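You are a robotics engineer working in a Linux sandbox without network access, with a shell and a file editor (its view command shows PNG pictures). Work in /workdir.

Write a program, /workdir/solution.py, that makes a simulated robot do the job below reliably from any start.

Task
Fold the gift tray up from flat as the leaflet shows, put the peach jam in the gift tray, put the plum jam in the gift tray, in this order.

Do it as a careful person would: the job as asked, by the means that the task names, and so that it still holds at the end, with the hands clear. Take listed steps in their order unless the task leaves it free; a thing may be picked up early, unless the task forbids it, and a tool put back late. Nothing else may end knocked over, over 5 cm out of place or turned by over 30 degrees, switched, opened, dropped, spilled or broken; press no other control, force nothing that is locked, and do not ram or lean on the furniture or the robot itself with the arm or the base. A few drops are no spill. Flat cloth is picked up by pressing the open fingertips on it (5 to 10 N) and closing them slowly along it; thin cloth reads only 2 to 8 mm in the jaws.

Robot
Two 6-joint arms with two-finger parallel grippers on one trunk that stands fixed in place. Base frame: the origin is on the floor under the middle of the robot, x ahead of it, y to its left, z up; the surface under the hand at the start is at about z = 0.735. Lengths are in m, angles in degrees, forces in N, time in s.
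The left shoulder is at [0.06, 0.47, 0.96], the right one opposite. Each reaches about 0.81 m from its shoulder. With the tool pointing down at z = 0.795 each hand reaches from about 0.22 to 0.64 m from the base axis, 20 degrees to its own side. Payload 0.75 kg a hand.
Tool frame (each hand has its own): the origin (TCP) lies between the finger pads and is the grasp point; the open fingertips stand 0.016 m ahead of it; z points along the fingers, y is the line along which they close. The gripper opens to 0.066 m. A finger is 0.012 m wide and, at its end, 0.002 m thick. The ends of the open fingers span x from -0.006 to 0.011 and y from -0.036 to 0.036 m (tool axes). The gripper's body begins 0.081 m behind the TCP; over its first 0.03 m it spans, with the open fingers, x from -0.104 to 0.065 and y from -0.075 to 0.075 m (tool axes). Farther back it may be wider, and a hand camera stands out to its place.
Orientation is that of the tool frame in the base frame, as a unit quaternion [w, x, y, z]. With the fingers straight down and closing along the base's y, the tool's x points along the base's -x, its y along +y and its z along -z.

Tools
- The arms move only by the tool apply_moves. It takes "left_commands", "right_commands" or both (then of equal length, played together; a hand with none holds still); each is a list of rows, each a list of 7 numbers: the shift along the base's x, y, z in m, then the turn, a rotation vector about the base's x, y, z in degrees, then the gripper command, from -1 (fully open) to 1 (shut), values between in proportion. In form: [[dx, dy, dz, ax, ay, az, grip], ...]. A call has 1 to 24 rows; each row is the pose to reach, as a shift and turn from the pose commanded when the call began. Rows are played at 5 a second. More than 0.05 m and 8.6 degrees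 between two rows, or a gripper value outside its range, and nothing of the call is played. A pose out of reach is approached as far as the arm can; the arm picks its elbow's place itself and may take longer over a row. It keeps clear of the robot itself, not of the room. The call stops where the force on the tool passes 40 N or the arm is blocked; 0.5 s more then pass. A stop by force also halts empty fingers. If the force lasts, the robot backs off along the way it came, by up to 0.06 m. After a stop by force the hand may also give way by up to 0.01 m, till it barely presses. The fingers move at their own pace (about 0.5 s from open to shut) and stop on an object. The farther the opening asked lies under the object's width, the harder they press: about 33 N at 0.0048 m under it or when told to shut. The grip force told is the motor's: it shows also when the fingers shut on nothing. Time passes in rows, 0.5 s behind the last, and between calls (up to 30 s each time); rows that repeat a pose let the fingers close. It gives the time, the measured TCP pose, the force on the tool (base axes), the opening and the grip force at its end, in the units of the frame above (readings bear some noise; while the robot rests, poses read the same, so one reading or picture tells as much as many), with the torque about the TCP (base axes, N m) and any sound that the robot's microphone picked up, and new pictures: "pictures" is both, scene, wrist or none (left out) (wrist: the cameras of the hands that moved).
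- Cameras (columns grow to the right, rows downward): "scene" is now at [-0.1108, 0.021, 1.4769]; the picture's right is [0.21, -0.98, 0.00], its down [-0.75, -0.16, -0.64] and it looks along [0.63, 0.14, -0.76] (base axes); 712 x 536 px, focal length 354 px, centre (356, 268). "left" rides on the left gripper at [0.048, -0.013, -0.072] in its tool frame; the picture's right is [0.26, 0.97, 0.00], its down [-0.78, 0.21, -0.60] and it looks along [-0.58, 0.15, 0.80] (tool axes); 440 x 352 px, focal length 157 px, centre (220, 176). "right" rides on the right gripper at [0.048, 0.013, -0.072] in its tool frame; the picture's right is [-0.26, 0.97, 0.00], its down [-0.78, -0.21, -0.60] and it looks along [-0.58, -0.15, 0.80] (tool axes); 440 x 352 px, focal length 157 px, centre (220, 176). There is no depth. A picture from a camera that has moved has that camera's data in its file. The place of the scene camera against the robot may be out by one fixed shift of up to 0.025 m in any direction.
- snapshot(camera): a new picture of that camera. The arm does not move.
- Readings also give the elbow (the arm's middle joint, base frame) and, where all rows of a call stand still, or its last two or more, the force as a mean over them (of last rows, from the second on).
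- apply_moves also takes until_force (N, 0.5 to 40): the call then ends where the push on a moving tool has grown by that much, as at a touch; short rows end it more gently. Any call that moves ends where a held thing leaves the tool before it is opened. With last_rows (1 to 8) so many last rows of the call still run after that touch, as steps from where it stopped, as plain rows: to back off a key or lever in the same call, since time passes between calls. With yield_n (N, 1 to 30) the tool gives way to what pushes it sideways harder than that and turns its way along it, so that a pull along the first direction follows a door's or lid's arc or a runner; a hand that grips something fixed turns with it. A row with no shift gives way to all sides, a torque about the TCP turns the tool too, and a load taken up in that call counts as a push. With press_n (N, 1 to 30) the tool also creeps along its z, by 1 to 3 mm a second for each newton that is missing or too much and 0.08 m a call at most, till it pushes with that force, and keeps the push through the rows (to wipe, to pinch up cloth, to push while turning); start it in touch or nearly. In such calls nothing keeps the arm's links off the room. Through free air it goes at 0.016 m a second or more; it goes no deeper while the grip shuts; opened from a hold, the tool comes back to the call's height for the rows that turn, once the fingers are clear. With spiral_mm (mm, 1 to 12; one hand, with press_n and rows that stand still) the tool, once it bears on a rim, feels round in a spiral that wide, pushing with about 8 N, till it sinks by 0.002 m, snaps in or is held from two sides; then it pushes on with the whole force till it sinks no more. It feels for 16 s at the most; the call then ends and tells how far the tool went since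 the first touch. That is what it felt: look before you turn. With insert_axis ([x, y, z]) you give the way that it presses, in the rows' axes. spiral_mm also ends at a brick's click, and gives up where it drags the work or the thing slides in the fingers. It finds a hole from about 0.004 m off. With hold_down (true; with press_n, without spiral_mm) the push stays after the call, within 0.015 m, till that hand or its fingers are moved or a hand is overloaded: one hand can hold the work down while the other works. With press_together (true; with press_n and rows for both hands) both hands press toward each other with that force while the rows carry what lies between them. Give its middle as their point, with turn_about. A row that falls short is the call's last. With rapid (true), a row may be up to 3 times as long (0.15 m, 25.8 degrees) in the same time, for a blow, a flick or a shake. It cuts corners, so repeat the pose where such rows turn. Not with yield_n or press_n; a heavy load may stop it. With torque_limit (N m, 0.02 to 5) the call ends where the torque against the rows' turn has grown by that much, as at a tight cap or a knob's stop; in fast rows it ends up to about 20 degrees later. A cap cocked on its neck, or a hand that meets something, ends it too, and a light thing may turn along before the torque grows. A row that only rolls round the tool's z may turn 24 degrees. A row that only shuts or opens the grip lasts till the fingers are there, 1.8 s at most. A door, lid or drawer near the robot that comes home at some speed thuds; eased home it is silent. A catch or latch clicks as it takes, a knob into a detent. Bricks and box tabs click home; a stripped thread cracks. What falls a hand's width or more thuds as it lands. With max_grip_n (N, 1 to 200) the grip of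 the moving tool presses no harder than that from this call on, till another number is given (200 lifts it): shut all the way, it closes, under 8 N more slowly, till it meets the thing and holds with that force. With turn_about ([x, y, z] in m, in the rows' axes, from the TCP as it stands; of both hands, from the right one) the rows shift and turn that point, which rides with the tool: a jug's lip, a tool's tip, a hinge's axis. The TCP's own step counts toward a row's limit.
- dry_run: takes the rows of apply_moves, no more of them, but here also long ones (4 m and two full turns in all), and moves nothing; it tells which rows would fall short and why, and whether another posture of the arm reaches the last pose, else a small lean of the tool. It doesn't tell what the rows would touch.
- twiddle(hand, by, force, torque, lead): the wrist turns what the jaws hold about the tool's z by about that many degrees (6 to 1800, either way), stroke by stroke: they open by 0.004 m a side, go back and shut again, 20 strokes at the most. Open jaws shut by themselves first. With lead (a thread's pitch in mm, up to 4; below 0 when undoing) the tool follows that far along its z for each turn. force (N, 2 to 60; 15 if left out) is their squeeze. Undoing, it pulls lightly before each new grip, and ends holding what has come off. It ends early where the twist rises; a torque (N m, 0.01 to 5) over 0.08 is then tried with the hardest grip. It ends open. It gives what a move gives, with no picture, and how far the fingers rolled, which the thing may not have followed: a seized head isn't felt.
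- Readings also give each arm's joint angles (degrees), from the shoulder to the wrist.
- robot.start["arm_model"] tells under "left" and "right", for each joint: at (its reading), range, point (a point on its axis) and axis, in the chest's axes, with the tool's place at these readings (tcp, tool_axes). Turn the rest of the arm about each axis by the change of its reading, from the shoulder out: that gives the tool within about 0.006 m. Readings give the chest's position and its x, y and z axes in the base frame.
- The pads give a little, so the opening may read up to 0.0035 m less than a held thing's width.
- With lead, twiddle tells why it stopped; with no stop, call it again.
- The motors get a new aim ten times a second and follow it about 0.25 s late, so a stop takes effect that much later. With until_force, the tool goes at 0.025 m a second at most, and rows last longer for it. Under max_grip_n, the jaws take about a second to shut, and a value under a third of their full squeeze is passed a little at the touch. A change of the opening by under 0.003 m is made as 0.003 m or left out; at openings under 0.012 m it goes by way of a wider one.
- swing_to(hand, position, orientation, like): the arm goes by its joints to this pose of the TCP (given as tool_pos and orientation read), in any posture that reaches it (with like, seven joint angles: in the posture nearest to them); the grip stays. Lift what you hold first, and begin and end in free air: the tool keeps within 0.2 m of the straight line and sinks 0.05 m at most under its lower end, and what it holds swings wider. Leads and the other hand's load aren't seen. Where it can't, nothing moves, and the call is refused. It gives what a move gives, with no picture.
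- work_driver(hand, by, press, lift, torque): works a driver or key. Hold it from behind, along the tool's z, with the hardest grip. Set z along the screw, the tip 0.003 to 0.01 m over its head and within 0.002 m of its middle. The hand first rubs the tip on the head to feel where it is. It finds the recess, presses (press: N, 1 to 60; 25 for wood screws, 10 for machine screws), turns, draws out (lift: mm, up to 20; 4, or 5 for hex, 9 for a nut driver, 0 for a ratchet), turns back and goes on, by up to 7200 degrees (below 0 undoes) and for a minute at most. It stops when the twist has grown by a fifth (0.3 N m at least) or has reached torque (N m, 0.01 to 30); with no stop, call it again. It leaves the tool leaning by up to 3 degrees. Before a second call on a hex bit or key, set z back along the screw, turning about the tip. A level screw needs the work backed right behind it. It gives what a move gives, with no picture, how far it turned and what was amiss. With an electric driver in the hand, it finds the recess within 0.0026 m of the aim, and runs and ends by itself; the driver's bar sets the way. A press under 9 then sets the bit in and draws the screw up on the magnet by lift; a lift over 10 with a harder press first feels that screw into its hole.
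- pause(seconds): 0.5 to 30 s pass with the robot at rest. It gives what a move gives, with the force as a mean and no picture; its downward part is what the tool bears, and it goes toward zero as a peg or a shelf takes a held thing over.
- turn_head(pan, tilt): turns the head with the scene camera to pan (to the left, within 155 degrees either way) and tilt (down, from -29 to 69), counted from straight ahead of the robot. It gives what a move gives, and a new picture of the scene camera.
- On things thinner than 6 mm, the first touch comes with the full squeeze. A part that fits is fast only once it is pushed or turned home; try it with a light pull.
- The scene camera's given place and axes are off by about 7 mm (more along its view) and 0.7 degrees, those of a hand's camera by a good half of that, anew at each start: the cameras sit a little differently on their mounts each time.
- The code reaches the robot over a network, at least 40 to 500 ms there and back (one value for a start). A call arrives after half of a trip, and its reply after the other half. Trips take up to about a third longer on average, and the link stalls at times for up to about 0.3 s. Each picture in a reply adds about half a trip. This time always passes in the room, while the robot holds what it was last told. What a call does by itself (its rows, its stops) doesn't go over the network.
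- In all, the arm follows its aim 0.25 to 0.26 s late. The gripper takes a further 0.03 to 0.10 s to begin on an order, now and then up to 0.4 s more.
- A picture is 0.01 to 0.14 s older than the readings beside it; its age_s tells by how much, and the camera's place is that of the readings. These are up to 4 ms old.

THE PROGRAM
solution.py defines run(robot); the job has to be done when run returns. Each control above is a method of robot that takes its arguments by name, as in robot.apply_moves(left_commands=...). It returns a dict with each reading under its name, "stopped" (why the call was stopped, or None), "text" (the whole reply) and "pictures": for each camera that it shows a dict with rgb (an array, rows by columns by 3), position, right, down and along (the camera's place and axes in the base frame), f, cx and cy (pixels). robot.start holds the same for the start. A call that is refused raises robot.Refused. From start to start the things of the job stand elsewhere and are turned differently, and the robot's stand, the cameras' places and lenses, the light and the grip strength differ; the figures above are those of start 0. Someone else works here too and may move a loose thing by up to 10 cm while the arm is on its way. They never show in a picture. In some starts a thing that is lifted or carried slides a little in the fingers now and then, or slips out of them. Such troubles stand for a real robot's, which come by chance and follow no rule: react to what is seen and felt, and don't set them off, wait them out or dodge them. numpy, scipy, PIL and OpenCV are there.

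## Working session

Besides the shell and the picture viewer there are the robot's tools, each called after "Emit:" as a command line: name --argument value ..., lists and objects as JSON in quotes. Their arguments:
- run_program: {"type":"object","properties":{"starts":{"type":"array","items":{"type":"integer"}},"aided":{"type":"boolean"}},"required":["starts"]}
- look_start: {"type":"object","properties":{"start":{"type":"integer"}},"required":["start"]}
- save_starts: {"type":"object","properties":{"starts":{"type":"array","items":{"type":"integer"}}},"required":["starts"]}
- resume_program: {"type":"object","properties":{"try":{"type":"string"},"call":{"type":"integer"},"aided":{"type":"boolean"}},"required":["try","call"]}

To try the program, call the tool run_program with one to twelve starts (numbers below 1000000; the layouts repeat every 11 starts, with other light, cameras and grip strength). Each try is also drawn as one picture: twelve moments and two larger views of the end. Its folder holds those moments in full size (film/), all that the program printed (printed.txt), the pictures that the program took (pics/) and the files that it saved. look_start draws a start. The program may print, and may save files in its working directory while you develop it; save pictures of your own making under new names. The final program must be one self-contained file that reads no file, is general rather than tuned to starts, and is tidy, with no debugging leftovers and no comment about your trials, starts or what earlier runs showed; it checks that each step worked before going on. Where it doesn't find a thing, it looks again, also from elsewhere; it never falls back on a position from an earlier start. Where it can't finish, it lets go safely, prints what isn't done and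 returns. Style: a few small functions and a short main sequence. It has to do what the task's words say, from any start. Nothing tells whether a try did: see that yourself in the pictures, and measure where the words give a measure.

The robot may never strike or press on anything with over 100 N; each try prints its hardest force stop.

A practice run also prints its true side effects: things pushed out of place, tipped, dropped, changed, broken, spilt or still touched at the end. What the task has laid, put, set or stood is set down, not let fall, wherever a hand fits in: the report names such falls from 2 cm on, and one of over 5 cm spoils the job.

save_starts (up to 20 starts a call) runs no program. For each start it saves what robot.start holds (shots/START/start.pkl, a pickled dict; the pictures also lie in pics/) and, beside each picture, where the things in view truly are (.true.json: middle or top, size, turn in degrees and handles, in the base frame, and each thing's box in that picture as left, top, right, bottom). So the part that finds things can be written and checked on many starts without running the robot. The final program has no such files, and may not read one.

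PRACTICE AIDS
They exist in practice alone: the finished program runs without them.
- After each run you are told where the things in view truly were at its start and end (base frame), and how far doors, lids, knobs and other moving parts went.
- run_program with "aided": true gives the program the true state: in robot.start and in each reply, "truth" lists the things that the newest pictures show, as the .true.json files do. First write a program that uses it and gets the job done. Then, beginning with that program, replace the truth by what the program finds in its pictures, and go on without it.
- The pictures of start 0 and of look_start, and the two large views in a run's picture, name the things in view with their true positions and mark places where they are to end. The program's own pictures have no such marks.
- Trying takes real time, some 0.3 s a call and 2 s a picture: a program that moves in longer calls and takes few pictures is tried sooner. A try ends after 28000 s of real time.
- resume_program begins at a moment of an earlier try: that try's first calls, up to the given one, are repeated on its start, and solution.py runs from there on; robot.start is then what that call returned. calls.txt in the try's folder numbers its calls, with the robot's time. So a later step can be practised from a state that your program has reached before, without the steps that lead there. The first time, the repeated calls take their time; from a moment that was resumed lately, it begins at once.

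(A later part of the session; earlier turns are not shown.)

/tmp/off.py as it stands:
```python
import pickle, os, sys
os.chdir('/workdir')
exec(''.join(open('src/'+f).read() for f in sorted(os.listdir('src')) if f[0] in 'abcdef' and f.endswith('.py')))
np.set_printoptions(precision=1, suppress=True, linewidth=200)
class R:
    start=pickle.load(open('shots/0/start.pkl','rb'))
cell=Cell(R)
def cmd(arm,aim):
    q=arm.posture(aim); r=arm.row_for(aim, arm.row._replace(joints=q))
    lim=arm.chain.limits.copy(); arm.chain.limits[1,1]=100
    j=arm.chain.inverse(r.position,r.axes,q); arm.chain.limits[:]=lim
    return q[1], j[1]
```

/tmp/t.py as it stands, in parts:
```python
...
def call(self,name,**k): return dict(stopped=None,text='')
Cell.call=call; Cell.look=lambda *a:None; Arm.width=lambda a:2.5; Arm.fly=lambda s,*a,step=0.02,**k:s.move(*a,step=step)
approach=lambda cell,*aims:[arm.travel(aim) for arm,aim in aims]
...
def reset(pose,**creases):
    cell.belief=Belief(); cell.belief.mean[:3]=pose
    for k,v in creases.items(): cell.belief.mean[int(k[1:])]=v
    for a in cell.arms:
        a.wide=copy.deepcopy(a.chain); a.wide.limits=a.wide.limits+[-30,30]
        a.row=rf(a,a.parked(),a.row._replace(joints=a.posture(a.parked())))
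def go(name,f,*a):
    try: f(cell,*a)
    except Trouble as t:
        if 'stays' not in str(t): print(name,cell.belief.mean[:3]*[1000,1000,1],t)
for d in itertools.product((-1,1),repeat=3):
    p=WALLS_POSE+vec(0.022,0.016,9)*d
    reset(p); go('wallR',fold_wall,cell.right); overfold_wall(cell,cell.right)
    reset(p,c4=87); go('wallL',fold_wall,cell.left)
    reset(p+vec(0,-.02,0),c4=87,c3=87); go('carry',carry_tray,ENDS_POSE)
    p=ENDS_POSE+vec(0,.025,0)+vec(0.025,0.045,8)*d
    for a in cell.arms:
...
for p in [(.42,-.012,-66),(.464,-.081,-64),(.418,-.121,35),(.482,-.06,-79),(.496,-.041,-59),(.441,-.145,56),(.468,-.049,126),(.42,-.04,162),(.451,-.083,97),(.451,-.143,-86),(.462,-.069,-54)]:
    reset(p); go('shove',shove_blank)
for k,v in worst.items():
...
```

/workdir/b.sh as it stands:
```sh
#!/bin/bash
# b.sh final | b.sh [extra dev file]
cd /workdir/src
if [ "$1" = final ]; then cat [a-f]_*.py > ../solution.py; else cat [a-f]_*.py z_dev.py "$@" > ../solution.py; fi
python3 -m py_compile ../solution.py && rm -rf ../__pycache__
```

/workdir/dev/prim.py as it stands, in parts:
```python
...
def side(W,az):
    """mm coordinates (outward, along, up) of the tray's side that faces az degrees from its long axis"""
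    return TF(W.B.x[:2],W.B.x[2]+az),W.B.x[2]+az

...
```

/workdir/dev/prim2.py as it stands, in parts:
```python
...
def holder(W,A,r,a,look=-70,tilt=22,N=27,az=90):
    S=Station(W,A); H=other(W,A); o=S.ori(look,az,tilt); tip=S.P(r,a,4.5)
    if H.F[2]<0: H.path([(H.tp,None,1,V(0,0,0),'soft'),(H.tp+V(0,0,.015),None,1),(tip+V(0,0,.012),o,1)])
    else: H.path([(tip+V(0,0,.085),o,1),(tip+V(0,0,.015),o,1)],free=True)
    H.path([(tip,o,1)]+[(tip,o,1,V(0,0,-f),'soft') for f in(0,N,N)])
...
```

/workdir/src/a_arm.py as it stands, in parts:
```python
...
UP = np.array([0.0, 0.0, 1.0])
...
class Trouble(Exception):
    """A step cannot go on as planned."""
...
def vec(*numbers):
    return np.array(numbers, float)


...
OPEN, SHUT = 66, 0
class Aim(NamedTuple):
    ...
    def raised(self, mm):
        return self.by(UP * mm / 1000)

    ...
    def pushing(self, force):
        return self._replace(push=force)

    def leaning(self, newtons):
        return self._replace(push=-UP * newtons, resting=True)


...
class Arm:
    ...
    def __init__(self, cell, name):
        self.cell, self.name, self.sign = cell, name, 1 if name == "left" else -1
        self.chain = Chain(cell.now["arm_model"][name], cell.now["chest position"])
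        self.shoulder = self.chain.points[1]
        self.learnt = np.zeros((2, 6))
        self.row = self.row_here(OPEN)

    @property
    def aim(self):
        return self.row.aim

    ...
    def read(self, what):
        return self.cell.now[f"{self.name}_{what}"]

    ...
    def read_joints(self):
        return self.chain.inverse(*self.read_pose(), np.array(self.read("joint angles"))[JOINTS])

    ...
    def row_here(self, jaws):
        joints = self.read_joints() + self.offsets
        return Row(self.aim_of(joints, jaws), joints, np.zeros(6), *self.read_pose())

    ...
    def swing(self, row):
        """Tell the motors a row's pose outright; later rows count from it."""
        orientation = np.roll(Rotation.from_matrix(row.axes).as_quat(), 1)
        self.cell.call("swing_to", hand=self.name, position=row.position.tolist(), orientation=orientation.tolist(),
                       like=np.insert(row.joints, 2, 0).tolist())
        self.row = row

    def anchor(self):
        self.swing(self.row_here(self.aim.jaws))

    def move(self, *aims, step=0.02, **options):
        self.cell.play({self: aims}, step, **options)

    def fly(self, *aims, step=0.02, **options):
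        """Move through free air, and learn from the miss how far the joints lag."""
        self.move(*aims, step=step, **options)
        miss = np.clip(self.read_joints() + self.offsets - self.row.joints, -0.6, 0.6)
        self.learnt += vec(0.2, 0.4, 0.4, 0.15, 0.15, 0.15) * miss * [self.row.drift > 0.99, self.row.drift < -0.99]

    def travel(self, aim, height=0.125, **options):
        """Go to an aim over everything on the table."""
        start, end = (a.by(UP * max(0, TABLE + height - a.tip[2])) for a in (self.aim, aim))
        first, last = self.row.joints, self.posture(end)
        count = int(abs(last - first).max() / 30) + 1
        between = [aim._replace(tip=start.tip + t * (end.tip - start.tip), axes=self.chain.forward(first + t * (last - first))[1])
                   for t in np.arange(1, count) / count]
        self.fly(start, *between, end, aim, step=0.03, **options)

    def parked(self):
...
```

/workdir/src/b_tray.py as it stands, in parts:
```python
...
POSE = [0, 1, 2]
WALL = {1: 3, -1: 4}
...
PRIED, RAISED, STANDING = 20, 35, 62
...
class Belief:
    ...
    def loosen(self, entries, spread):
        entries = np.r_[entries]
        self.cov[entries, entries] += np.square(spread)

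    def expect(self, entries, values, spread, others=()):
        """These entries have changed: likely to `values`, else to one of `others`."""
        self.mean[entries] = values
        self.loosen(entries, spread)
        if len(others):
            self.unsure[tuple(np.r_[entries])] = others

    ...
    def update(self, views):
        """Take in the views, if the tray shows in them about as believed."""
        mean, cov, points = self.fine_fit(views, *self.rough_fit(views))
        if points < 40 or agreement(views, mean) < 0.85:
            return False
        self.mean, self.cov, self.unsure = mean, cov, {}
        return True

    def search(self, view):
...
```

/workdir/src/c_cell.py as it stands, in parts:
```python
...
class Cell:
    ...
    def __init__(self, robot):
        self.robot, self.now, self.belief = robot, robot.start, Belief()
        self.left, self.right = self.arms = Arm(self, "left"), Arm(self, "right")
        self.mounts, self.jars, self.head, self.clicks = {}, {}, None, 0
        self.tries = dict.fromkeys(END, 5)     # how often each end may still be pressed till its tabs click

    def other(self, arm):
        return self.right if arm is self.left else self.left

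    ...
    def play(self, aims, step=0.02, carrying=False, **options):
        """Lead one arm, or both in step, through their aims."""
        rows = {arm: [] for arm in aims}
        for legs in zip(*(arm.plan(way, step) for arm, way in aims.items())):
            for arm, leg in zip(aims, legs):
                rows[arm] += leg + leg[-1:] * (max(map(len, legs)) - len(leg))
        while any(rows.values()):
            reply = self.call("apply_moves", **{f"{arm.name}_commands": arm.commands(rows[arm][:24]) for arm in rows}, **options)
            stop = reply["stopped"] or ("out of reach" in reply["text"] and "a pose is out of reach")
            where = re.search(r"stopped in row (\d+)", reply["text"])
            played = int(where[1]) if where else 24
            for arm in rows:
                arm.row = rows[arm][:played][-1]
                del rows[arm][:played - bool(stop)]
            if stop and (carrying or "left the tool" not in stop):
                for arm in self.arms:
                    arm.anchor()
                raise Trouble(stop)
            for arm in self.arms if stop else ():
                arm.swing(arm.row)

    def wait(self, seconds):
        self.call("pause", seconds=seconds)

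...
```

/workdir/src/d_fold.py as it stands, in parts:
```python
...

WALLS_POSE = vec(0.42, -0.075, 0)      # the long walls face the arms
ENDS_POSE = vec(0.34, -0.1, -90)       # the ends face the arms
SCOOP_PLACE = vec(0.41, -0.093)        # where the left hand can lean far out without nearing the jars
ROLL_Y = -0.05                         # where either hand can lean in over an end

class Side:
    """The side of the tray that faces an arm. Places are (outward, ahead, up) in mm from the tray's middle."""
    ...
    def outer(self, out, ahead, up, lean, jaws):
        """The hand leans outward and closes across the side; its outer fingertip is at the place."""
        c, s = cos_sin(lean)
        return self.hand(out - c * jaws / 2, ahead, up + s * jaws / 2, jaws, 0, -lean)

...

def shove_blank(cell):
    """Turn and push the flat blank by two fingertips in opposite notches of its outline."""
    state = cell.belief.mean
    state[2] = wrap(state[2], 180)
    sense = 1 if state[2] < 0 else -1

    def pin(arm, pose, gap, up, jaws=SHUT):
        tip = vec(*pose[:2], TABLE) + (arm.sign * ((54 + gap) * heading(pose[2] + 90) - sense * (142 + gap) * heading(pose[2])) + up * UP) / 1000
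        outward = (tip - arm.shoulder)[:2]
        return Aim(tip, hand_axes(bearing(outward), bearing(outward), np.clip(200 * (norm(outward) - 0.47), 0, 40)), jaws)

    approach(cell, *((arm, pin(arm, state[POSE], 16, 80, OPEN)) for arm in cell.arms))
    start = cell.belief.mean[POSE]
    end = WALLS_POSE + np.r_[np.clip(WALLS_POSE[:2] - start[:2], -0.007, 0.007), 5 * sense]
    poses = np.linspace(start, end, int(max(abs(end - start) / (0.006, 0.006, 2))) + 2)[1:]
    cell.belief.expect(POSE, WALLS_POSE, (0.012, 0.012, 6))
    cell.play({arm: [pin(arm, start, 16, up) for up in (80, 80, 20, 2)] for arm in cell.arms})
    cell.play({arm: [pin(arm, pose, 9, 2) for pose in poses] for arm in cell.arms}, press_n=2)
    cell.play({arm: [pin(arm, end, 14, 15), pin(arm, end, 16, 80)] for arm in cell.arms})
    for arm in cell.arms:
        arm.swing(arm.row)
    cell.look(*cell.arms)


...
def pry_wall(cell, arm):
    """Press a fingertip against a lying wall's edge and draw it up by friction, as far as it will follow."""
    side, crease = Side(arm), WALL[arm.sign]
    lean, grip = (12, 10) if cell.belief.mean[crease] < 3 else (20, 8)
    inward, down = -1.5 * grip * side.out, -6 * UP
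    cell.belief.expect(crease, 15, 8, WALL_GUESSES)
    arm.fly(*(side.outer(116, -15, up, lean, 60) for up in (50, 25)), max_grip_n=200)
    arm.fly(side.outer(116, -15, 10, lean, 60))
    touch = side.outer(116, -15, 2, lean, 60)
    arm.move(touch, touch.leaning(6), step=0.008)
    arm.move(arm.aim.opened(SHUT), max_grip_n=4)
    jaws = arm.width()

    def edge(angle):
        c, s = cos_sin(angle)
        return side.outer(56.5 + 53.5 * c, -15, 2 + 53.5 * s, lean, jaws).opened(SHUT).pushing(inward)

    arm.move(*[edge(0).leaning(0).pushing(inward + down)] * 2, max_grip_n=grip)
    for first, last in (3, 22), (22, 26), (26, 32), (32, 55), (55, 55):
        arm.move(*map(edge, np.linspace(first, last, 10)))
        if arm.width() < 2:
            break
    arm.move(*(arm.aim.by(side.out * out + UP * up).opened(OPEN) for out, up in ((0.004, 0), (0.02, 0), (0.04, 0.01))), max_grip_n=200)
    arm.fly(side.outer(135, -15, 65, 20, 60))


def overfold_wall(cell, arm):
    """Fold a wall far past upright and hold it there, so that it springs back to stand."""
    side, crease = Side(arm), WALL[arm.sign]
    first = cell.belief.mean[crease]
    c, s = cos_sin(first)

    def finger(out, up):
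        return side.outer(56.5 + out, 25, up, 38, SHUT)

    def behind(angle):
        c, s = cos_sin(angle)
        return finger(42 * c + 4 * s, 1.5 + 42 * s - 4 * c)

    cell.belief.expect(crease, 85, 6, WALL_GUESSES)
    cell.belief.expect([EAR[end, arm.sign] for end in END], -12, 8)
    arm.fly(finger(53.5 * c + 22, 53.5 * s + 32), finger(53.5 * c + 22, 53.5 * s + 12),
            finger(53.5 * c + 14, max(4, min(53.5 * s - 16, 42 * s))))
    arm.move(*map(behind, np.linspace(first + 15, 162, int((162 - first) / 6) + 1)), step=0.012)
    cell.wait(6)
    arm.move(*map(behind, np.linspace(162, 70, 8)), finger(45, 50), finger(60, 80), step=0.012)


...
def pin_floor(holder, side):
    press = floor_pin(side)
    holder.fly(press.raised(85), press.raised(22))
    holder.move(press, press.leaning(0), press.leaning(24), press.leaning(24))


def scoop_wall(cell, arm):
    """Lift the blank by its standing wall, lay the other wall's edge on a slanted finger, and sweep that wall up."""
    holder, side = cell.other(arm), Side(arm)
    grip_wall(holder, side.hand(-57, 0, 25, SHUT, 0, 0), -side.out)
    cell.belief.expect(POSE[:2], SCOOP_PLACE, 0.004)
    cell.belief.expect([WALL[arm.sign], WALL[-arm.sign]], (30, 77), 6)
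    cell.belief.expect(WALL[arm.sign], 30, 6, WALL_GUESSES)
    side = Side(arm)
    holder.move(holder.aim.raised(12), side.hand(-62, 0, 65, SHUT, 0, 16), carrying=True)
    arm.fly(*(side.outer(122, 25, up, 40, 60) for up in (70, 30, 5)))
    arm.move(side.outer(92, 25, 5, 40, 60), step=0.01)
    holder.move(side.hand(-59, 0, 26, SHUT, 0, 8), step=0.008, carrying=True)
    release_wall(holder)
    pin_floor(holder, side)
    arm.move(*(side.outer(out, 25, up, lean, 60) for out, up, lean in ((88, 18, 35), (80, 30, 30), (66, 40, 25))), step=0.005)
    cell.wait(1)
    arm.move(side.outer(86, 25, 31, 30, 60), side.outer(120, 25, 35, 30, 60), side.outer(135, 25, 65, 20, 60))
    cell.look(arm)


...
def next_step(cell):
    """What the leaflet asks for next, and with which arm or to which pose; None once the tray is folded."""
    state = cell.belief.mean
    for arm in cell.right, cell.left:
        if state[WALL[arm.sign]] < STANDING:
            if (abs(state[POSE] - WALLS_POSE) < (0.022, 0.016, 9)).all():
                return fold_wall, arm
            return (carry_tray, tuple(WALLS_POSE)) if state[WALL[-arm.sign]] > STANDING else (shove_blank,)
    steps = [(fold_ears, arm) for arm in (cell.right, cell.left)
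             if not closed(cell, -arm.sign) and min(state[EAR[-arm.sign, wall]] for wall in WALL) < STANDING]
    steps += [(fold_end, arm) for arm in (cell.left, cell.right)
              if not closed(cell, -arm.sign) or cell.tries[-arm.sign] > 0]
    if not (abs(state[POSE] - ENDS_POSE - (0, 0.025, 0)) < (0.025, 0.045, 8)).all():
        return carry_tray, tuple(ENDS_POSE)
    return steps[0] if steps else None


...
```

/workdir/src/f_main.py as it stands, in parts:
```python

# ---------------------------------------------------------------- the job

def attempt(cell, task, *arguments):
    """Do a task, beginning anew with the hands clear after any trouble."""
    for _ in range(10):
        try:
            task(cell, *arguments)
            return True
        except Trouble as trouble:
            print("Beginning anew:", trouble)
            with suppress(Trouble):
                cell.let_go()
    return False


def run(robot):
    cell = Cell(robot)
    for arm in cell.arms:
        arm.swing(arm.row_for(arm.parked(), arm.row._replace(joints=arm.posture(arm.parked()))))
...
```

```bash
cd /workdir; cat > /tmp/sub.py <<'E'
def sub(p,a,b):
    p='/workdir/src/'+p; s=open(p).read(); assert s.count(a)==1,(p,a,s.count(a)); open(p,'w').write(s.replace(a,b))
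E
python3 - <<'E'
exec(open('/tmp/sub.py').read())
sub('a_arm.py','''    def anchor(self):
        self.swing(self.row_here(self.aim.jaws))

''','''    def astray(self):
        return norm(self.row_here(SHUT).aim.tip - self.aim.tip) > 0.02

''')
sub('a_arm.py','''        miss = np.clip(self.read_joints() + self.offsets - self.row.joints, -0.6, 0.6)
        self.learnt += vec(0.2, 0.4, 0.4, 0.15, 0.15, 0.15) * miss * [self.row.drift > 0.99, self.row.drift < -0.99]
''','''        miss = self.read_joints() + self.offsets - self.row.joints
        if self.in_step and abs(miss).max() < 2:
            gain = vec(0.2, 0.4, 0.4, 0.15, 0.15, 0.15) * [self.row.drift > 0.99, self.row.drift < -0.99]
            self.learnt += gain * miss.clip(-0.6, 0.6)
''')
sub('a_arm.py','''        self.row = row

''','''        self.row, self.in_step = row, True

    def start_over(self):
        """The robot has changed the pose that the motors are told; count from the measured one for now."""
        self.row, self.in_step = self.row_here(self.aim.jaws), False

''')
sub('a_arm.py','''        self.row = self.row_here(OPEN)
''','''        self.row, self.in_step = self.row_here(OPEN), False
''')
sub('a_arm.py','''        self.fly(start, *between, end, aim, step=0.03, **options)
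''','''        if not self.in_step:
            self.move(start, **options)
            self.swing(self.row)
        self.fly(start, *between, end, aim, step=0.03, **options)
''')
sub('c_cell.py','''            if stop and (carrying or "left the tool" not in stop):
                for arm in self.arms:
                    arm.anchor()
                raise Trouble(stop)
            for arm in self.arms if stop else ():
                arm.swing(arm.row)
''','''            if any(arm.aim.resting and arm.astray() for arm in self.arms if arm not in rows):
                stop = "the hand that held the tray down has backed off"
            if stop:
                self.take_stop(stop, harmless="left the tool" in stop and not carrying)

    def take_stop(self, stop, harmless):
        planned = [arm.row for arm in self.arms]
        for arm in self.arms:
            arm.start_over()
        if not harmless:
            raise Trouble(stop)
        for arm, row in zip(self.arms, planned):
            arm.swing(row)
''')
sub('c_cell.py','''self.mounts, self.jars, self.head, self.clicks = {}, {}, None, 0
''','''self.mounts, self.jars, self.head, self.clicks = {}, {}, None, 0
        self.creased = set()                   # the long walls that have been folded far enough to stay up
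''')
sub('b_tray.py','''        self.mean, self.cov, self.unsure = mean, cov, {}
        return True
''','''        self.mean, self.cov = mean, cov
        if len(views) > 1:
            self.unsure = {}
        for entries in self.unsure:
            self.loosen(entries, 5)
        return True
''')
sub('b_tray.py','''        """Take in the views, if the tray shows in them about as believed."""''','''        """Take in the views, if the tray shows in them about as believed; one view alone settles no crease."""''')
sub('d_fold.py','WALLS_POSE = vec(0.42, -0.075, 0)  ','WALLS_POSE = vec(0.42, -0.058, 0)  ')
sub('d_fold.py','''for up in (80, 80, 20, 2)] for arm in cell.arms})
    cell.play({arm: [pin(arm, pose, 9, 2) for pose in poses] for arm in cell.arms}, press_n=2)
    cell.play({arm: [pin(arm, end, 14, 15), pin(arm, end, 16, 80)] for arm in cell.arms})
    for arm in cell.arms:
        arm.swing(arm.row)
''','''for up in (80, 80, 20, 5)] for arm in cell.arms})
    for arm in cell.arms:
        arm.in_step = False
    cell.play({arm: [pin(arm, start, 16, 5)] * 4 + [pin(arm, pose, 9, 5) for pose in poses] for arm in cell.arms}, press_n=2)
    cell.play({arm: [pin(arm, end, 14, 25), pin(arm, end, 16, 85)] for arm in cell.arms})
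''')
sub('d_fold.py','''press.leaning(0), press.leaning(24), press.leaning(24))''','''press.leaning(0), press.leaning(12), press.leaning(12))''')
sub('d_fold.py','''    side, crease = Side(arm), WALL[arm.sign]
    lean, grip''','''    holder, side, crease = cell.other(arm), Side(arm), WALL[arm.sign]
    lean, grip''')
sub('d_fold.py','''    arm.move(touch, touch.leaning(6), step=0.008)
''','''    arm.move(touch, touch.leaning(6), step=0.008)
    holder.move(*[holder.aim.pushing(9 * side.out - 21 * UP)] * 2)
''')
sub('d_fold.py','''    arm.fly(side.outer(135, -15, 65, 20, 60))


def overfold''','''    arm.fly(side.outer(135, -15, 65, 20, 60))
    holder.move(holder.aim.leaning(12))


def overfold''')
sub('d_fold.py','''    cell.wait(6)
''','''    cell.wait(7)
    cell.creased.add(arm.sign)
''')
sub('d_fold.py','''        if state[WALL[arm.sign]] < STANDING:
            if (abs(state[POSE] - WALLS_POSE) < (0.022, 0.016, 9)).all():''','''        if state[WALL[arm.sign]] < STANDING or arm.sign not in cell.creased:
            if (abs(state[POSE] - WALLS_POSE - (0, -0.006, 0)) < (0.022, 0.04, 9)).all():''')
sub('f_main.py','''    for arm in cell.arms:
        arm.swing(arm.row_for''','''    for arm in cell.arms:
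        arm.swing(arm.row_for''')
E
sed -i 's/p=WALLS_POSE+vec(0.022,0.016,9)\*d/p=WALLS_POSE+vec(0,-.006,0)+vec(0.022,0.04,9)*d/; s/reset(p+vec(0,-.02,0),c4=87,c3=87)/reset(p,c4=87,c3=87)/' /tmp/t.py; sed -i 's/^Cell.call=call;/Arm.astray=lambda a:False; Cell.call=call;/' /tmp/t.py; python3 /tmp/t.py
```

```text
endright [ 365. -120.  -98.] a pose is out of reach
('left', 'pin_floor') [99.   0.2 31.9 99.  63.7 34.8]
('left', 'pry_wall') [99.  -0.6 34.6 99.  72.2 35. ]
('left', 'scoop_wall') [99.   5.4 31.8 99.  57.2 99. ]
('left', 'overfold_wall') [99.   4.1 41.1 99.  67.8 99. ]
('left', 'fold_ears') [99.   1.6 27.8 99.  49.1 16. ]
('left', 'fold_ear') [99.   4.4 30.8 99.  52.9 99. ]
('left', 'grip_wall') [99.   3.  21.4 99.  50.4  9.8]
('left', 'release_wall') [99.   7.6 30.9 99.  55.4 16.1]
('left', 'shove_blank') [99.   6.7 49.8 99.  49.1 99. ]
```

```bash
cd /workdir; python3 - <<'E'
exec(open('/tmp/sub.py').read())
s=open('/workdir/src/d_fold.py').read()
a=s.index('WALLS_POSE = vec'); b=s.index('ROLL_Y =')
s=s[:a]+'''# Where the tray is to lie for each long wall and for the ends, within the arms' reach and clear of the jars;
# then how far off that it may be.
WALL_POSES = {-1: ((0.42, -0.058, 0), (0.022, 0.032, 9)), 1: ((0.41, -0.093, 0), (0.022, 0.018, 9))}
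ENDS_POSE, ENDS_RANGE = (0.34, -0.1, -90), ((0.34, -0.075, -90), (0.025, 0.045, 8))
'''+s[b:]
open('/workdir/src/d_fold.py','w').write(s)
sub('d_fold.py','ROLL_Y = -0.05                         # where','ROLL_Y = -0.05    # where')
sub('d_fold.py','''    start = cell.belief.mean[POSE]
    end = WALLS_POSE + np.r_[np.clip(WALLS_POSE[:2] - start[:2], -0.007, 0.007), 5 * sense]''','''    start = cell.belief.mean[POSE]
    end = goal + np.r_[np.clip(goal[:2] - start[:2], -0.007, 0.007), 5 * sense]''')
sub('d_fold.py','def shove_blank(cell):','def shove_blank(cell, goal):')
sub('d_fold.py','cell.belief.expect(POSE, WALLS_POSE, (0.012','cell.belief.expect(POSE, goal, (0.012')
sub('d_fold.py','''    cell.belief.expect(POSE[:2], SCOOP_PLACE, 0.004)
''','''    cell.belief.loosen(POSE, (0.004, 0.004, 2))
''')
sub('d_fold.py','''WALL_GUESSES)
    side = Side(arm)
    holder.move(holder.aim.raised(12)''','''WALL_GUESSES)
    holder.move(holder.aim.raised(12)''')
s=open('/workdir/src/d_fold.py').read()
a=s.index('    state = cell.belief.mean\n    for arm in cell.right, cell.left:'); b=s.index('    steps = [(fold_ears')
s=s[:a]+'''    state = cell.belief.mean

    def near(pose, tolerance):
        return (abs(state[POSE] - pose) < tolerance).all()

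    for arm in cell.right, cell.left:
        if state[WALL[arm.sign]] < STANDING or arm.sign not in cell.creased:
            if near(*WALL_POSES[arm.sign]):
                return fold_wall, arm
            return carry_tray if max(state[WALL[1]], state[WALL[-1]]) > STANDING else shove_blank, WALL_POSES[arm.sign][0]
    if not near(*ENDS_RANGE):
        return carry_tray, ENDS_POSE
'''+s[b:]
open('/workdir/src/d_fold.py','w').write(s)
sub('d_fold.py','''    if not (abs(state[POSE] - ENDS_POSE - (0, 0.025, 0)) < (0.025, 0.045, 8)).all():
        return carry_tray, tuple(ENDS_POSE)
''','')
E
python3 - <<'E'
s=open('/tmp/t.py').read()
s=s.replace("p=WALLS_POSE+vec(0,-.006,0)+vec(0.022,0.04,9)*d","p=WALL_POSES[-1][0]+np.multiply(WALL_POSES[-1][1],d)")
s=s.replace("    reset(p,c4=87); go('wallL'","    reset(p,c4=87); go('carry1',carry_tray,WALL_POSES[1][0]); p=WALL_POSES[1][0]+np.multiply(WALL_POSES[1][1],d)\n    reset(p,c4=87); go('wallL'")
s=s.replace("p=ENDS_POSE+vec(0,.025,0)+vec(0.025,0.045,8)*d","p=ENDS_RANGE[0]+np.multiply(ENDS_RANGE[1],d)").replace("go('shove',shove_blank)","go('shove',shove_blank,WALL_POSES[-1][0])")
open('/tmp/t.py','w').write(s)
E
python3 /tmp/t.py; cat > /tmp/x.py <<'E'
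_ns = next_step
def next_step(cell):
    return None if -1 in cell.creased else _ns(cell)
def pack_jar(*a): pass
E
./b.sh /tmp/x.py
```

```text
wallL [ 432. -111.   -9.] a pose is out of reach
endright [ 365. -120.  -98.] a pose is out of reach
('left', 'pin_floor') [99.   4.3 40.9 99.  67.9 35.8]
('left', 'pry_wall') [99.   3.5 43.  99.  76.2 36. ]
('left', 'scoop_wall') [99.   1.5 28.4 99.  56.5 99. ]
('left', 'overfold_wall') [99.   3.2 39.1 99.  65.6 99. ]
('left', 'fold_ears') [99.   1.6 27.8 99.  49.1 16. ]
('left', 'fold_ear') [99.   4.4 30.8 99.  52.9 99. ]
('left', 'grip_wall') [99.   3.  21.4 99.  50.4  9.8]
('left', 'release_wall') [99.   7.6 30.9 99.  55.4 16.1]
('left', 'shove_blank') [99.   6.7 49.8 99.  49.1 99. ]
```

Emit:
run_program --starts '[4,5,6,7]' --aided true

```text
start 4: the program ran to its end; ended at 113 s after 52 calls; force stops 0; side effects: none; picture: runs/080_start4/film.png
truly, at the start (base frame, m): gift tray middle [0.496, -0.041, 0.736], turned -59.0 degrees; peach jam middle [0.385, 0.29, 0.782], turned -121.0 degrees; gift tray inside top [0.5, -0.039, 0.738], turned -59.0 degrees; plum jam middle [0.47, 0.22, 0.782], turned -141.0 degrees; gift tray front wall middle [0.425, -0.084, 0.736], turned to -0.0 degrees (shut 90.0, open 0.0); gift tray left front ear middle [0.367, 0.015, 0.736], turned to -0.0 degrees (shut 90.0, open 0.0); gift tray left outer wall middle [0.435, 0.062, 0.736], turned to 0.0 degrees (shut 90.0, open 0.0); gift tray right front ear middle [0.485, -0.181, 0.736], turned to -0.0 degrees (shut 90.0, open 0.0); gift tray left wall top middle [0.419, 0.087, 0.736], turned to -0.0 degrees (shut 90.0, open 0.0); gift tray left inner wall middle [0.404, 0.113, 0.736], turned to -0.0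 degrees (shut 90.0, open 0.0); small jam board middle [0.428, 0.255, 0.741], turned -129.0 degrees; gift tray right outer wall middle [0.558, -0.144, 0.736], turned to 0.0 degrees (shut 90.0, open 0.0); gift tray back wall middle [0.568, 0.002, 0.736], turned to -0.0 degrees (shut 90.0, open 0.0); gift tray left back ear middle [0.508, 0.099, 0.736], turned to 0.0 degrees (shut 90.0, open 0.0); gift tray right wall top middle [0.573, -0.17, 0.736], turned to -0.0 degrees (shut 90.0, open 0.0); gift tray right inner wall middle [0.589, -0.195, 0.736], turned to -0.0 degrees (shut 90.0, open 0.0)
truly, at the end (base frame, m): gift tray middle [0.433, -0.073, 0.736], turned 0.0 degrees; peach jam middle [0.385, 0.29, 0.782], turned -121.0 degrees; gift tray inside top [0.433, -0.069, 0.738], turned 0.0 degrees; plum jam middle [0.47, 0.22, 0.782], turned -141.0 degrees; small jam board middle [0.428, 0.255, 0.741], turned -129.0 degrees; gift tray left front ear middle [0.319, -0.138, 0.761], turned to -15.7 degrees (shut 90.0, open 0.0); gift tray front wall middle [0.433, -0.131, 0.763], turned to 87.3 degrees (shut 90.0, open 0.0); gift tray right front ear middle [0.547, -0.137, 0.761], turned to -15.7 degrees (shut 90.0, open 0.0); gift tray left outer wall middle [0.313, -0.074, 0.737], turned to 0.0 degrees (shut 90.0, open 0.0); gift tray left wall top middle [0.283, -0.074, 0.737], turned to -0.0 degrees (shut 90.0, open 0.0); gift tray left inner wall middle [0.254, -0.074, 0.737], turned to 0.0 degrees (shut 90.0, open 0.0)
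truly, parts that move: gift tray front wall turns from 90 (shut) to 0 (open) degrees: -0 at the start, -0 to 148.2 on the way, 87.3 at the end; gift tray left front ear turns from 90 (shut) to 0 (open) degrees: -0 at the start, -33.8 to 0.1 on the way, -15.7 at the end; gift tray left outer wall turns from 90 (shut) to 0 (open) degrees: 0 at the start, 0 to 0 on the way, 0 at the end; gift tray right front ear turns from 90 (shut) to 0 (open) degrees: -0 at the start, -33.8 to 0.1 on the way, -15.7 at the end; gift tray left wall top turns from 90 (shut) to 0 (open) degrees: -0 at the start, -0 to -0 on the way, -0 at the end; gift tray left inner wall turns from 90 (shut) to 0 (open) degrees: -0 at the start, -0 to 0.1 on the way, 0 at the end; gift tray right outer wall turns from 90 (shut) to 0 (open) degrees: 0 at the start, 0 to 0.3 on the way, 0.1 at the end; gift tray back wall turns from 90 (shut) to 0 (open) degrees: -0 at the start, -0 to -0 on the way, 0 at the end
All done.

start 5: the program ran to its end; ended at 103 s after 52 calls; force stops 0; side effects: none; picture: runs/080_start5/film.png
truly, at the start (base frame, m): gift tray middle [0.441, -0.145, 0.736], turned 56.0 degrees; peach jam middle [0.42, 0.238, 0.782], turned -74.0 degrees; gift tray inside top [0.438, -0.143, 0.738], turned 56.0 degrees; plum jam middle [0.529, 0.253, 0.782], turned -94.0 degrees; gift tray back wall middle [0.373, -0.098, 0.736], turned to -0.0 degrees (shut 90.0, open 0.0); gift tray left back ear middle [0.309, -0.194, 0.736], turned to 0.0 degrees (shut 90.0, open 0.0); gift tray left outer wall middle [0.374, -0.244, 0.736], turned to 0.0 degrees (shut 90.0, open 0.0); gift tray left wall top middle [0.357, -0.269, 0.736], turned to -0.0 degrees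 (shut 90.0, open 0.0); gift tray right back ear middle [0.438, -0.004, 0.736], turned to -0.0 degrees (shut 90.0, open 0.0); gift tray left inner wall middle [0.341, -0.293, 0.736], turned to -0.0 degrees (shut 90.0, open 0.0); gift tray front wall middle [0.51, -0.192, 0.736], turned to -0.0 degrees (shut 90.0, open 0.0); gift tray right outer wall middle [0.509, -0.046, 0.736], turned to 0.0 degrees (shut 90.0, open 0.0); gift tray left front ear middle [0.445, -0.286, 0.736], turned to -0.0 degrees (shut 90.0, open 0.0); gift tray right wall top middle [0.526, -0.021, 0.736], turned to -0.0 degrees (shut 90.0, open 0.0); gift tray right front ear middle [0.573, -0.096, 0.736], turned to -0.0 degrees (shut 90.0, open 0.0); gift tray right inner wall middle [0.542, 0.003, 0.736], turned to -0.0 degrees (shut 90.0, open 0.0)
truly, at the end (base frame, m): gift tray middle [0.415, -0.036, 0.736], turned 2.0 degrees; peach jam middle [0.42, 0.238, 0.782], turned -74.0 degrees; gift tray inside top [0.415, -0.032, 0.738], turned 2.0 degrees; plum jam middle [0.529, 0.253, 0.782], turned -94.0 degrees; small jam board middle [0.475, 0.245, 0.741], turned -82.0 degrees; gift tray left front ear middle [0.305, -0.105, 0.761], turned to -17.7 degrees (shut 90.0, open 0.0); gift tray front wall middle [0.418, -0.093, 0.763], turned to 87.7 degrees (shut 90.0, open 0.0); gift tray right front ear middle [0.532, -0.096, 0.761], turned to -17.7 degrees (shut 90.0, open 0.0)
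truly, parts that move: gift tray back wall turns from 90 (shut) to 0 (open) degrees: -0 at the start, -0 to -0 on the way, 0 at the end; gift tray left back ear turns from 90 (shut) to 0 (open) degrees: 0 at the start, 0 to 0 on the way, 0 at the end; gift tray left outer wall turns from 90 (shut) to 0 (open) degrees: 0 at the start, 0 to 0.1 on the way, 0 at the end; gift tray left wall top turns from 90 (shut) to 0 (open) degrees: -0 at the start, -0 to 0.1 on the way, 0 at the end; gift tray right back ear turns from 90 (shut) to 0 (open) degrees: -0 at the start, -0 to -0 on the way, 0 at the end; gift tray left inner wall turns from 90 (shut) to 0 (open) degrees: -0 at the start, -0 to 0.1 on the way, 0.1 at the end; gift tray front wall turns from 90 (shut) to 0 (open) degrees: -0 at the start, -0 to 149 on the way, 87.7 at the end; gift tray right outer wall turns from 90 (shut) to 0 (open) degrees: 0 at the start, 0 to 0.1 on the way, 0 at the end
All done.

start 6: the program ran to its end; ended at 243 s after 112 calls; force stops 2, the hardest at 40 N; side effects: none; picture: runs/080_start6/film.png
truly, at the start (base frame, m): gift tray middle [0.468, -0.049, 0.736], turned 126.0 degrees; peach jam middle [0.601, 0.229, 0.782], turned 91.0 degrees; gift tray inside top [0.465, -0.052, 0.738], turned 126.0 degrees; plum jam middle [0.492, 0.242, 0.782], turned 71.0 degrees; gift tray back wall middle [0.401, -0.099, 0.736], turned to -0.0 degrees (shut 90.0, open 0.0); gift tray right back ear middle [0.334, -0.006, 0.736], turned to -0.0 degrees (shut 90.0, open 0.0); gift tray right outer wall middle [0.397, 0.047, 0.736], turned to 0.0 degrees (shut 90.0, open 0.0); gift tray right wall top middle [0.379, 0.071, 0.736], turned to -0.0 degrees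 (shut 90.0, open 0.0); gift tray right inner wall middle [0.362, 0.095, 0.736], turned to -0.0 degrees (shut 90.0, open 0.0); gift tray left back ear middle [0.47, -0.19, 0.736], turned to 0.0 degrees (shut 90.0, open 0.0); gift tray right front ear middle [0.466, 0.091, 0.736], turned to -0.0 degrees (shut 90.0, open 0.0); small jam board middle [0.546, 0.236, 0.741], turned 83.0 degrees; gift tray front wall middle [0.535, 0.0, 0.736], turned to -0.0 degrees (shut 90.0, open 0.0); gift tray left outer wall middle [0.539, -0.146, 0.736], turned to 0.0 degrees (shut 90.0, open 0.0); gift tray left wall top middle [0.557, -0.17, 0.736], turned to -0.0 degrees (shut 90.0, open 0.0); gift tray left inner wall middle [0.574, -0.194, 0.736], turned to -0.0 degrees (shut 90.0, open 0.0)
truly, at the end (base frame, m): gift tray middle [0.437, -0.071, 0.736], turned -179.0 degrees; peach jam middle [0.601, 0.229, 0.782], turned 91.0 degrees; gift tray inside top [0.437, -0.075, 0.738], turned -179.0 degrees; plum jam middle [0.492, 0.242, 0.782], turned 71.0 degrees; small jam board middle [0.546, 0.236, 0.741], turned 83.0 degrees; gift tray right back ear middle [0.323, -0.135, 0.761], turned to -11.6 degrees (shut 90.0, open 0.0); gift tray back wall middle [0.437, -0.129, 0.763], turned to 86.1 degrees (shut 90.0, open 0.0); gift tray left back ear middle [0.552, -0.133, 0.761], turned to -11.6 degrees (shut 90.0, open 0.0); gift tray right outer wall middle [0.317, -0.072, 0.737], turned to 0.9 degrees (shut 90.0, open 0.0); gift tray right wall top middle [0.287, -0.073, 0.737], turned to 0.0 degrees (shut 90.0, open 0.0)
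truly, parts that move: gift tray back wall turns from 90 (shut) to 0 (open) degrees: -0 at the start, -0 to 145.9 on the way, 86.1 at the end; gift tray right back ear turns from 90 (shut) to 0 (open) degrees: -0 at the start, -26.7 to -0 on the way, -11.6 at the end; gift tray right outer wall turns from 90 (shut) to 0 (open) degrees: 0 at the start, 0 to 1 on the way, 0.9 at the end; gift tray right wall top turns from 90 (shut) to 0 (open) degrees: -0 at the start, -0 to 0.1 on the way, 0 at the end; gift tray right inner wall turns from 90 (shut) to 0 (open) degrees: -0 at the start, -0 to 0.1 on the way, -0 at the end; gift tray left back ear turns from 90 (shut) to 0 (open) degrees: 0 at the start, -26.7 to 0.1 on the way, -11.6 at the end; gift tray right front ear turns from 90 (shut) to 0 (open) degrees: -0 at the start, -0 to 0.8 on the way, 0.8 at the end; gift tray front wall turns from 90 (shut) to 0 (open) degrees: -0 at the start, -0 to 1.5 on the way, 1.3 at the end
Beginning anew: stopped in row 5 (left hand): the force on the tool passed its limit at 40 N (the readings are from after the stop); the commanded pose is now the measured one
Beginning anew: stopped in row 6 (left hand): the force on the tool passed its limit at 40 N (the readings are from after the stop); the commanded pose is now the measured one
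All done.

start 7: the program ran to its end; ended at 120 s after 66 calls; force stops 0; side effects: none; picture: runs/080_start7/film.png
truly, at the start (base frame, m): gift tray middle [0.42, -0.04, 0.736], turned 162.0 degrees; peach jam middle [0.447, 0.326, 0.782], turned -121.0 degrees; gift tray inside top [0.419, -0.044, 0.738], turned 162.0 degrees; plum jam middle [0.532, 0.256, 0.782], turned -141.0 degrees; gift tray right back ear middle [0.286, -0.082, 0.736], turned to -0.0 degrees (shut 90.0, open 0.0); gift tray right outer wall middle [0.306, -0.003, 0.736], turned to 0.0 degrees (shut 90.0, open 0.0); gift tray back wall middle [0.394, -0.119, 0.736], turned to -0.0 degrees (shut 90.0, open 0.0); gift tray right wall top middle [0.278, 0.007, 0.736], turned to -0.0 degrees (shut 90.0, open 0.0); gift tray right inner wall middle [0.25, 0.016, 0.736], turned to -0.0 degrees (shut 90.0, open 0.0); gift tray right front ear middle [0.337, 0.073, 0.736], turned to -0.0 degrees (shut 90.0, open 0.0); gift tray front wall middle [0.447, 0.039, 0.736], turned to -0.0 degrees (shut 90.0, open 0.0); gift tray left back ear middle [0.503, -0.154, 0.736], turned to 0.0 degrees (shut 90.0, open 0.0); gift tray left outer wall middle [0.534, -0.078, 0.736], turned to 0.0 degrees (shut 90.0, open 0.0); small jam board middle [0.49, 0.291, 0.741], turned -129.0 degrees; gift tray left front ear middle [0.555, 0.001, 0.736], turned to -0.0 degrees (shut 90.0, open 0.0); gift tray left wall top middle [0.562, -0.088, 0.736], turned to -0.0 degrees (shut 90.0, open 0.0)
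truly, at the end (base frame, m): gift tray middle [0.422, -0.064, 0.736], turned -178.0 degrees; peach jam middle [0.447, 0.326, 0.782], turned -121.0 degrees; gift tray inside top [0.422, -0.068, 0.738], turned -178.0 degrees; plum jam middle [0.532, 0.256, 0.782], turned -141.0 degrees; small jam board middle [0.49, 0.291, 0.741], turned -129.0 degrees; gift tray right back ear middle [0.312, -0.135, 0.762], turned to -22.8 degrees (shut 90.0, open 0.0); gift tray back wall middle [0.425, -0.121, 0.763], turned to 89.0 degrees (shut 90.0, open 0.0); gift tray left back ear middle [0.538, -0.125, 0.762], turned to -22.8 degrees (shut 90.0, open 0.0); gift tray right outer wall middle [0.302, -0.069, 0.737], turned to 0.1 degrees (shut 90.0, open 0.0); gift tray right wall top middle [0.272, -0.07, 0.737], turned to -0.0 degrees (shut 90.0, open 0.0)
truly, parts that move: gift tray right back ear turns from 90 (shut) to 0 (open) degrees: -0 at the start, -48 to -0 on the way, -22.8 at the end; gift tray right outer wall turns from 90 (shut) to 0 (open) degrees: 0 at the start, 0 to 0.4 on the way, 0.1 at the end; gift tray back wall turns from 90 (shut) to 0 (open) degrees: -0 at the start, -0 to 151.8 on the way, 89 at the end; gift tray right wall top turns from 90 (shut) to 0 (open) degrees: -0 at the start, -0 to -0 on the way, -0 at the end; gift tray right inner wall turns from 90 (shut) to 0 (open) degrees: -0 at the start, -0 to 0.1 on the way, 0.1 at the end; gift tray right front ear turns from 90 (shut) to 0 (open) degrees: -0 at the start, -0 to 0.1 on the way, 0 at the end; gift tray front wall turns from 90 (shut) to 0 (open) degrees: -0 at the start, -0 to 2.2 on the way, 1.2 at the end; gift tray left back ear turns from 90 (shut) to 0 (open) degrees: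 0 at the start, -48 to 0 on the way, -22.8 at the end
All done.
```

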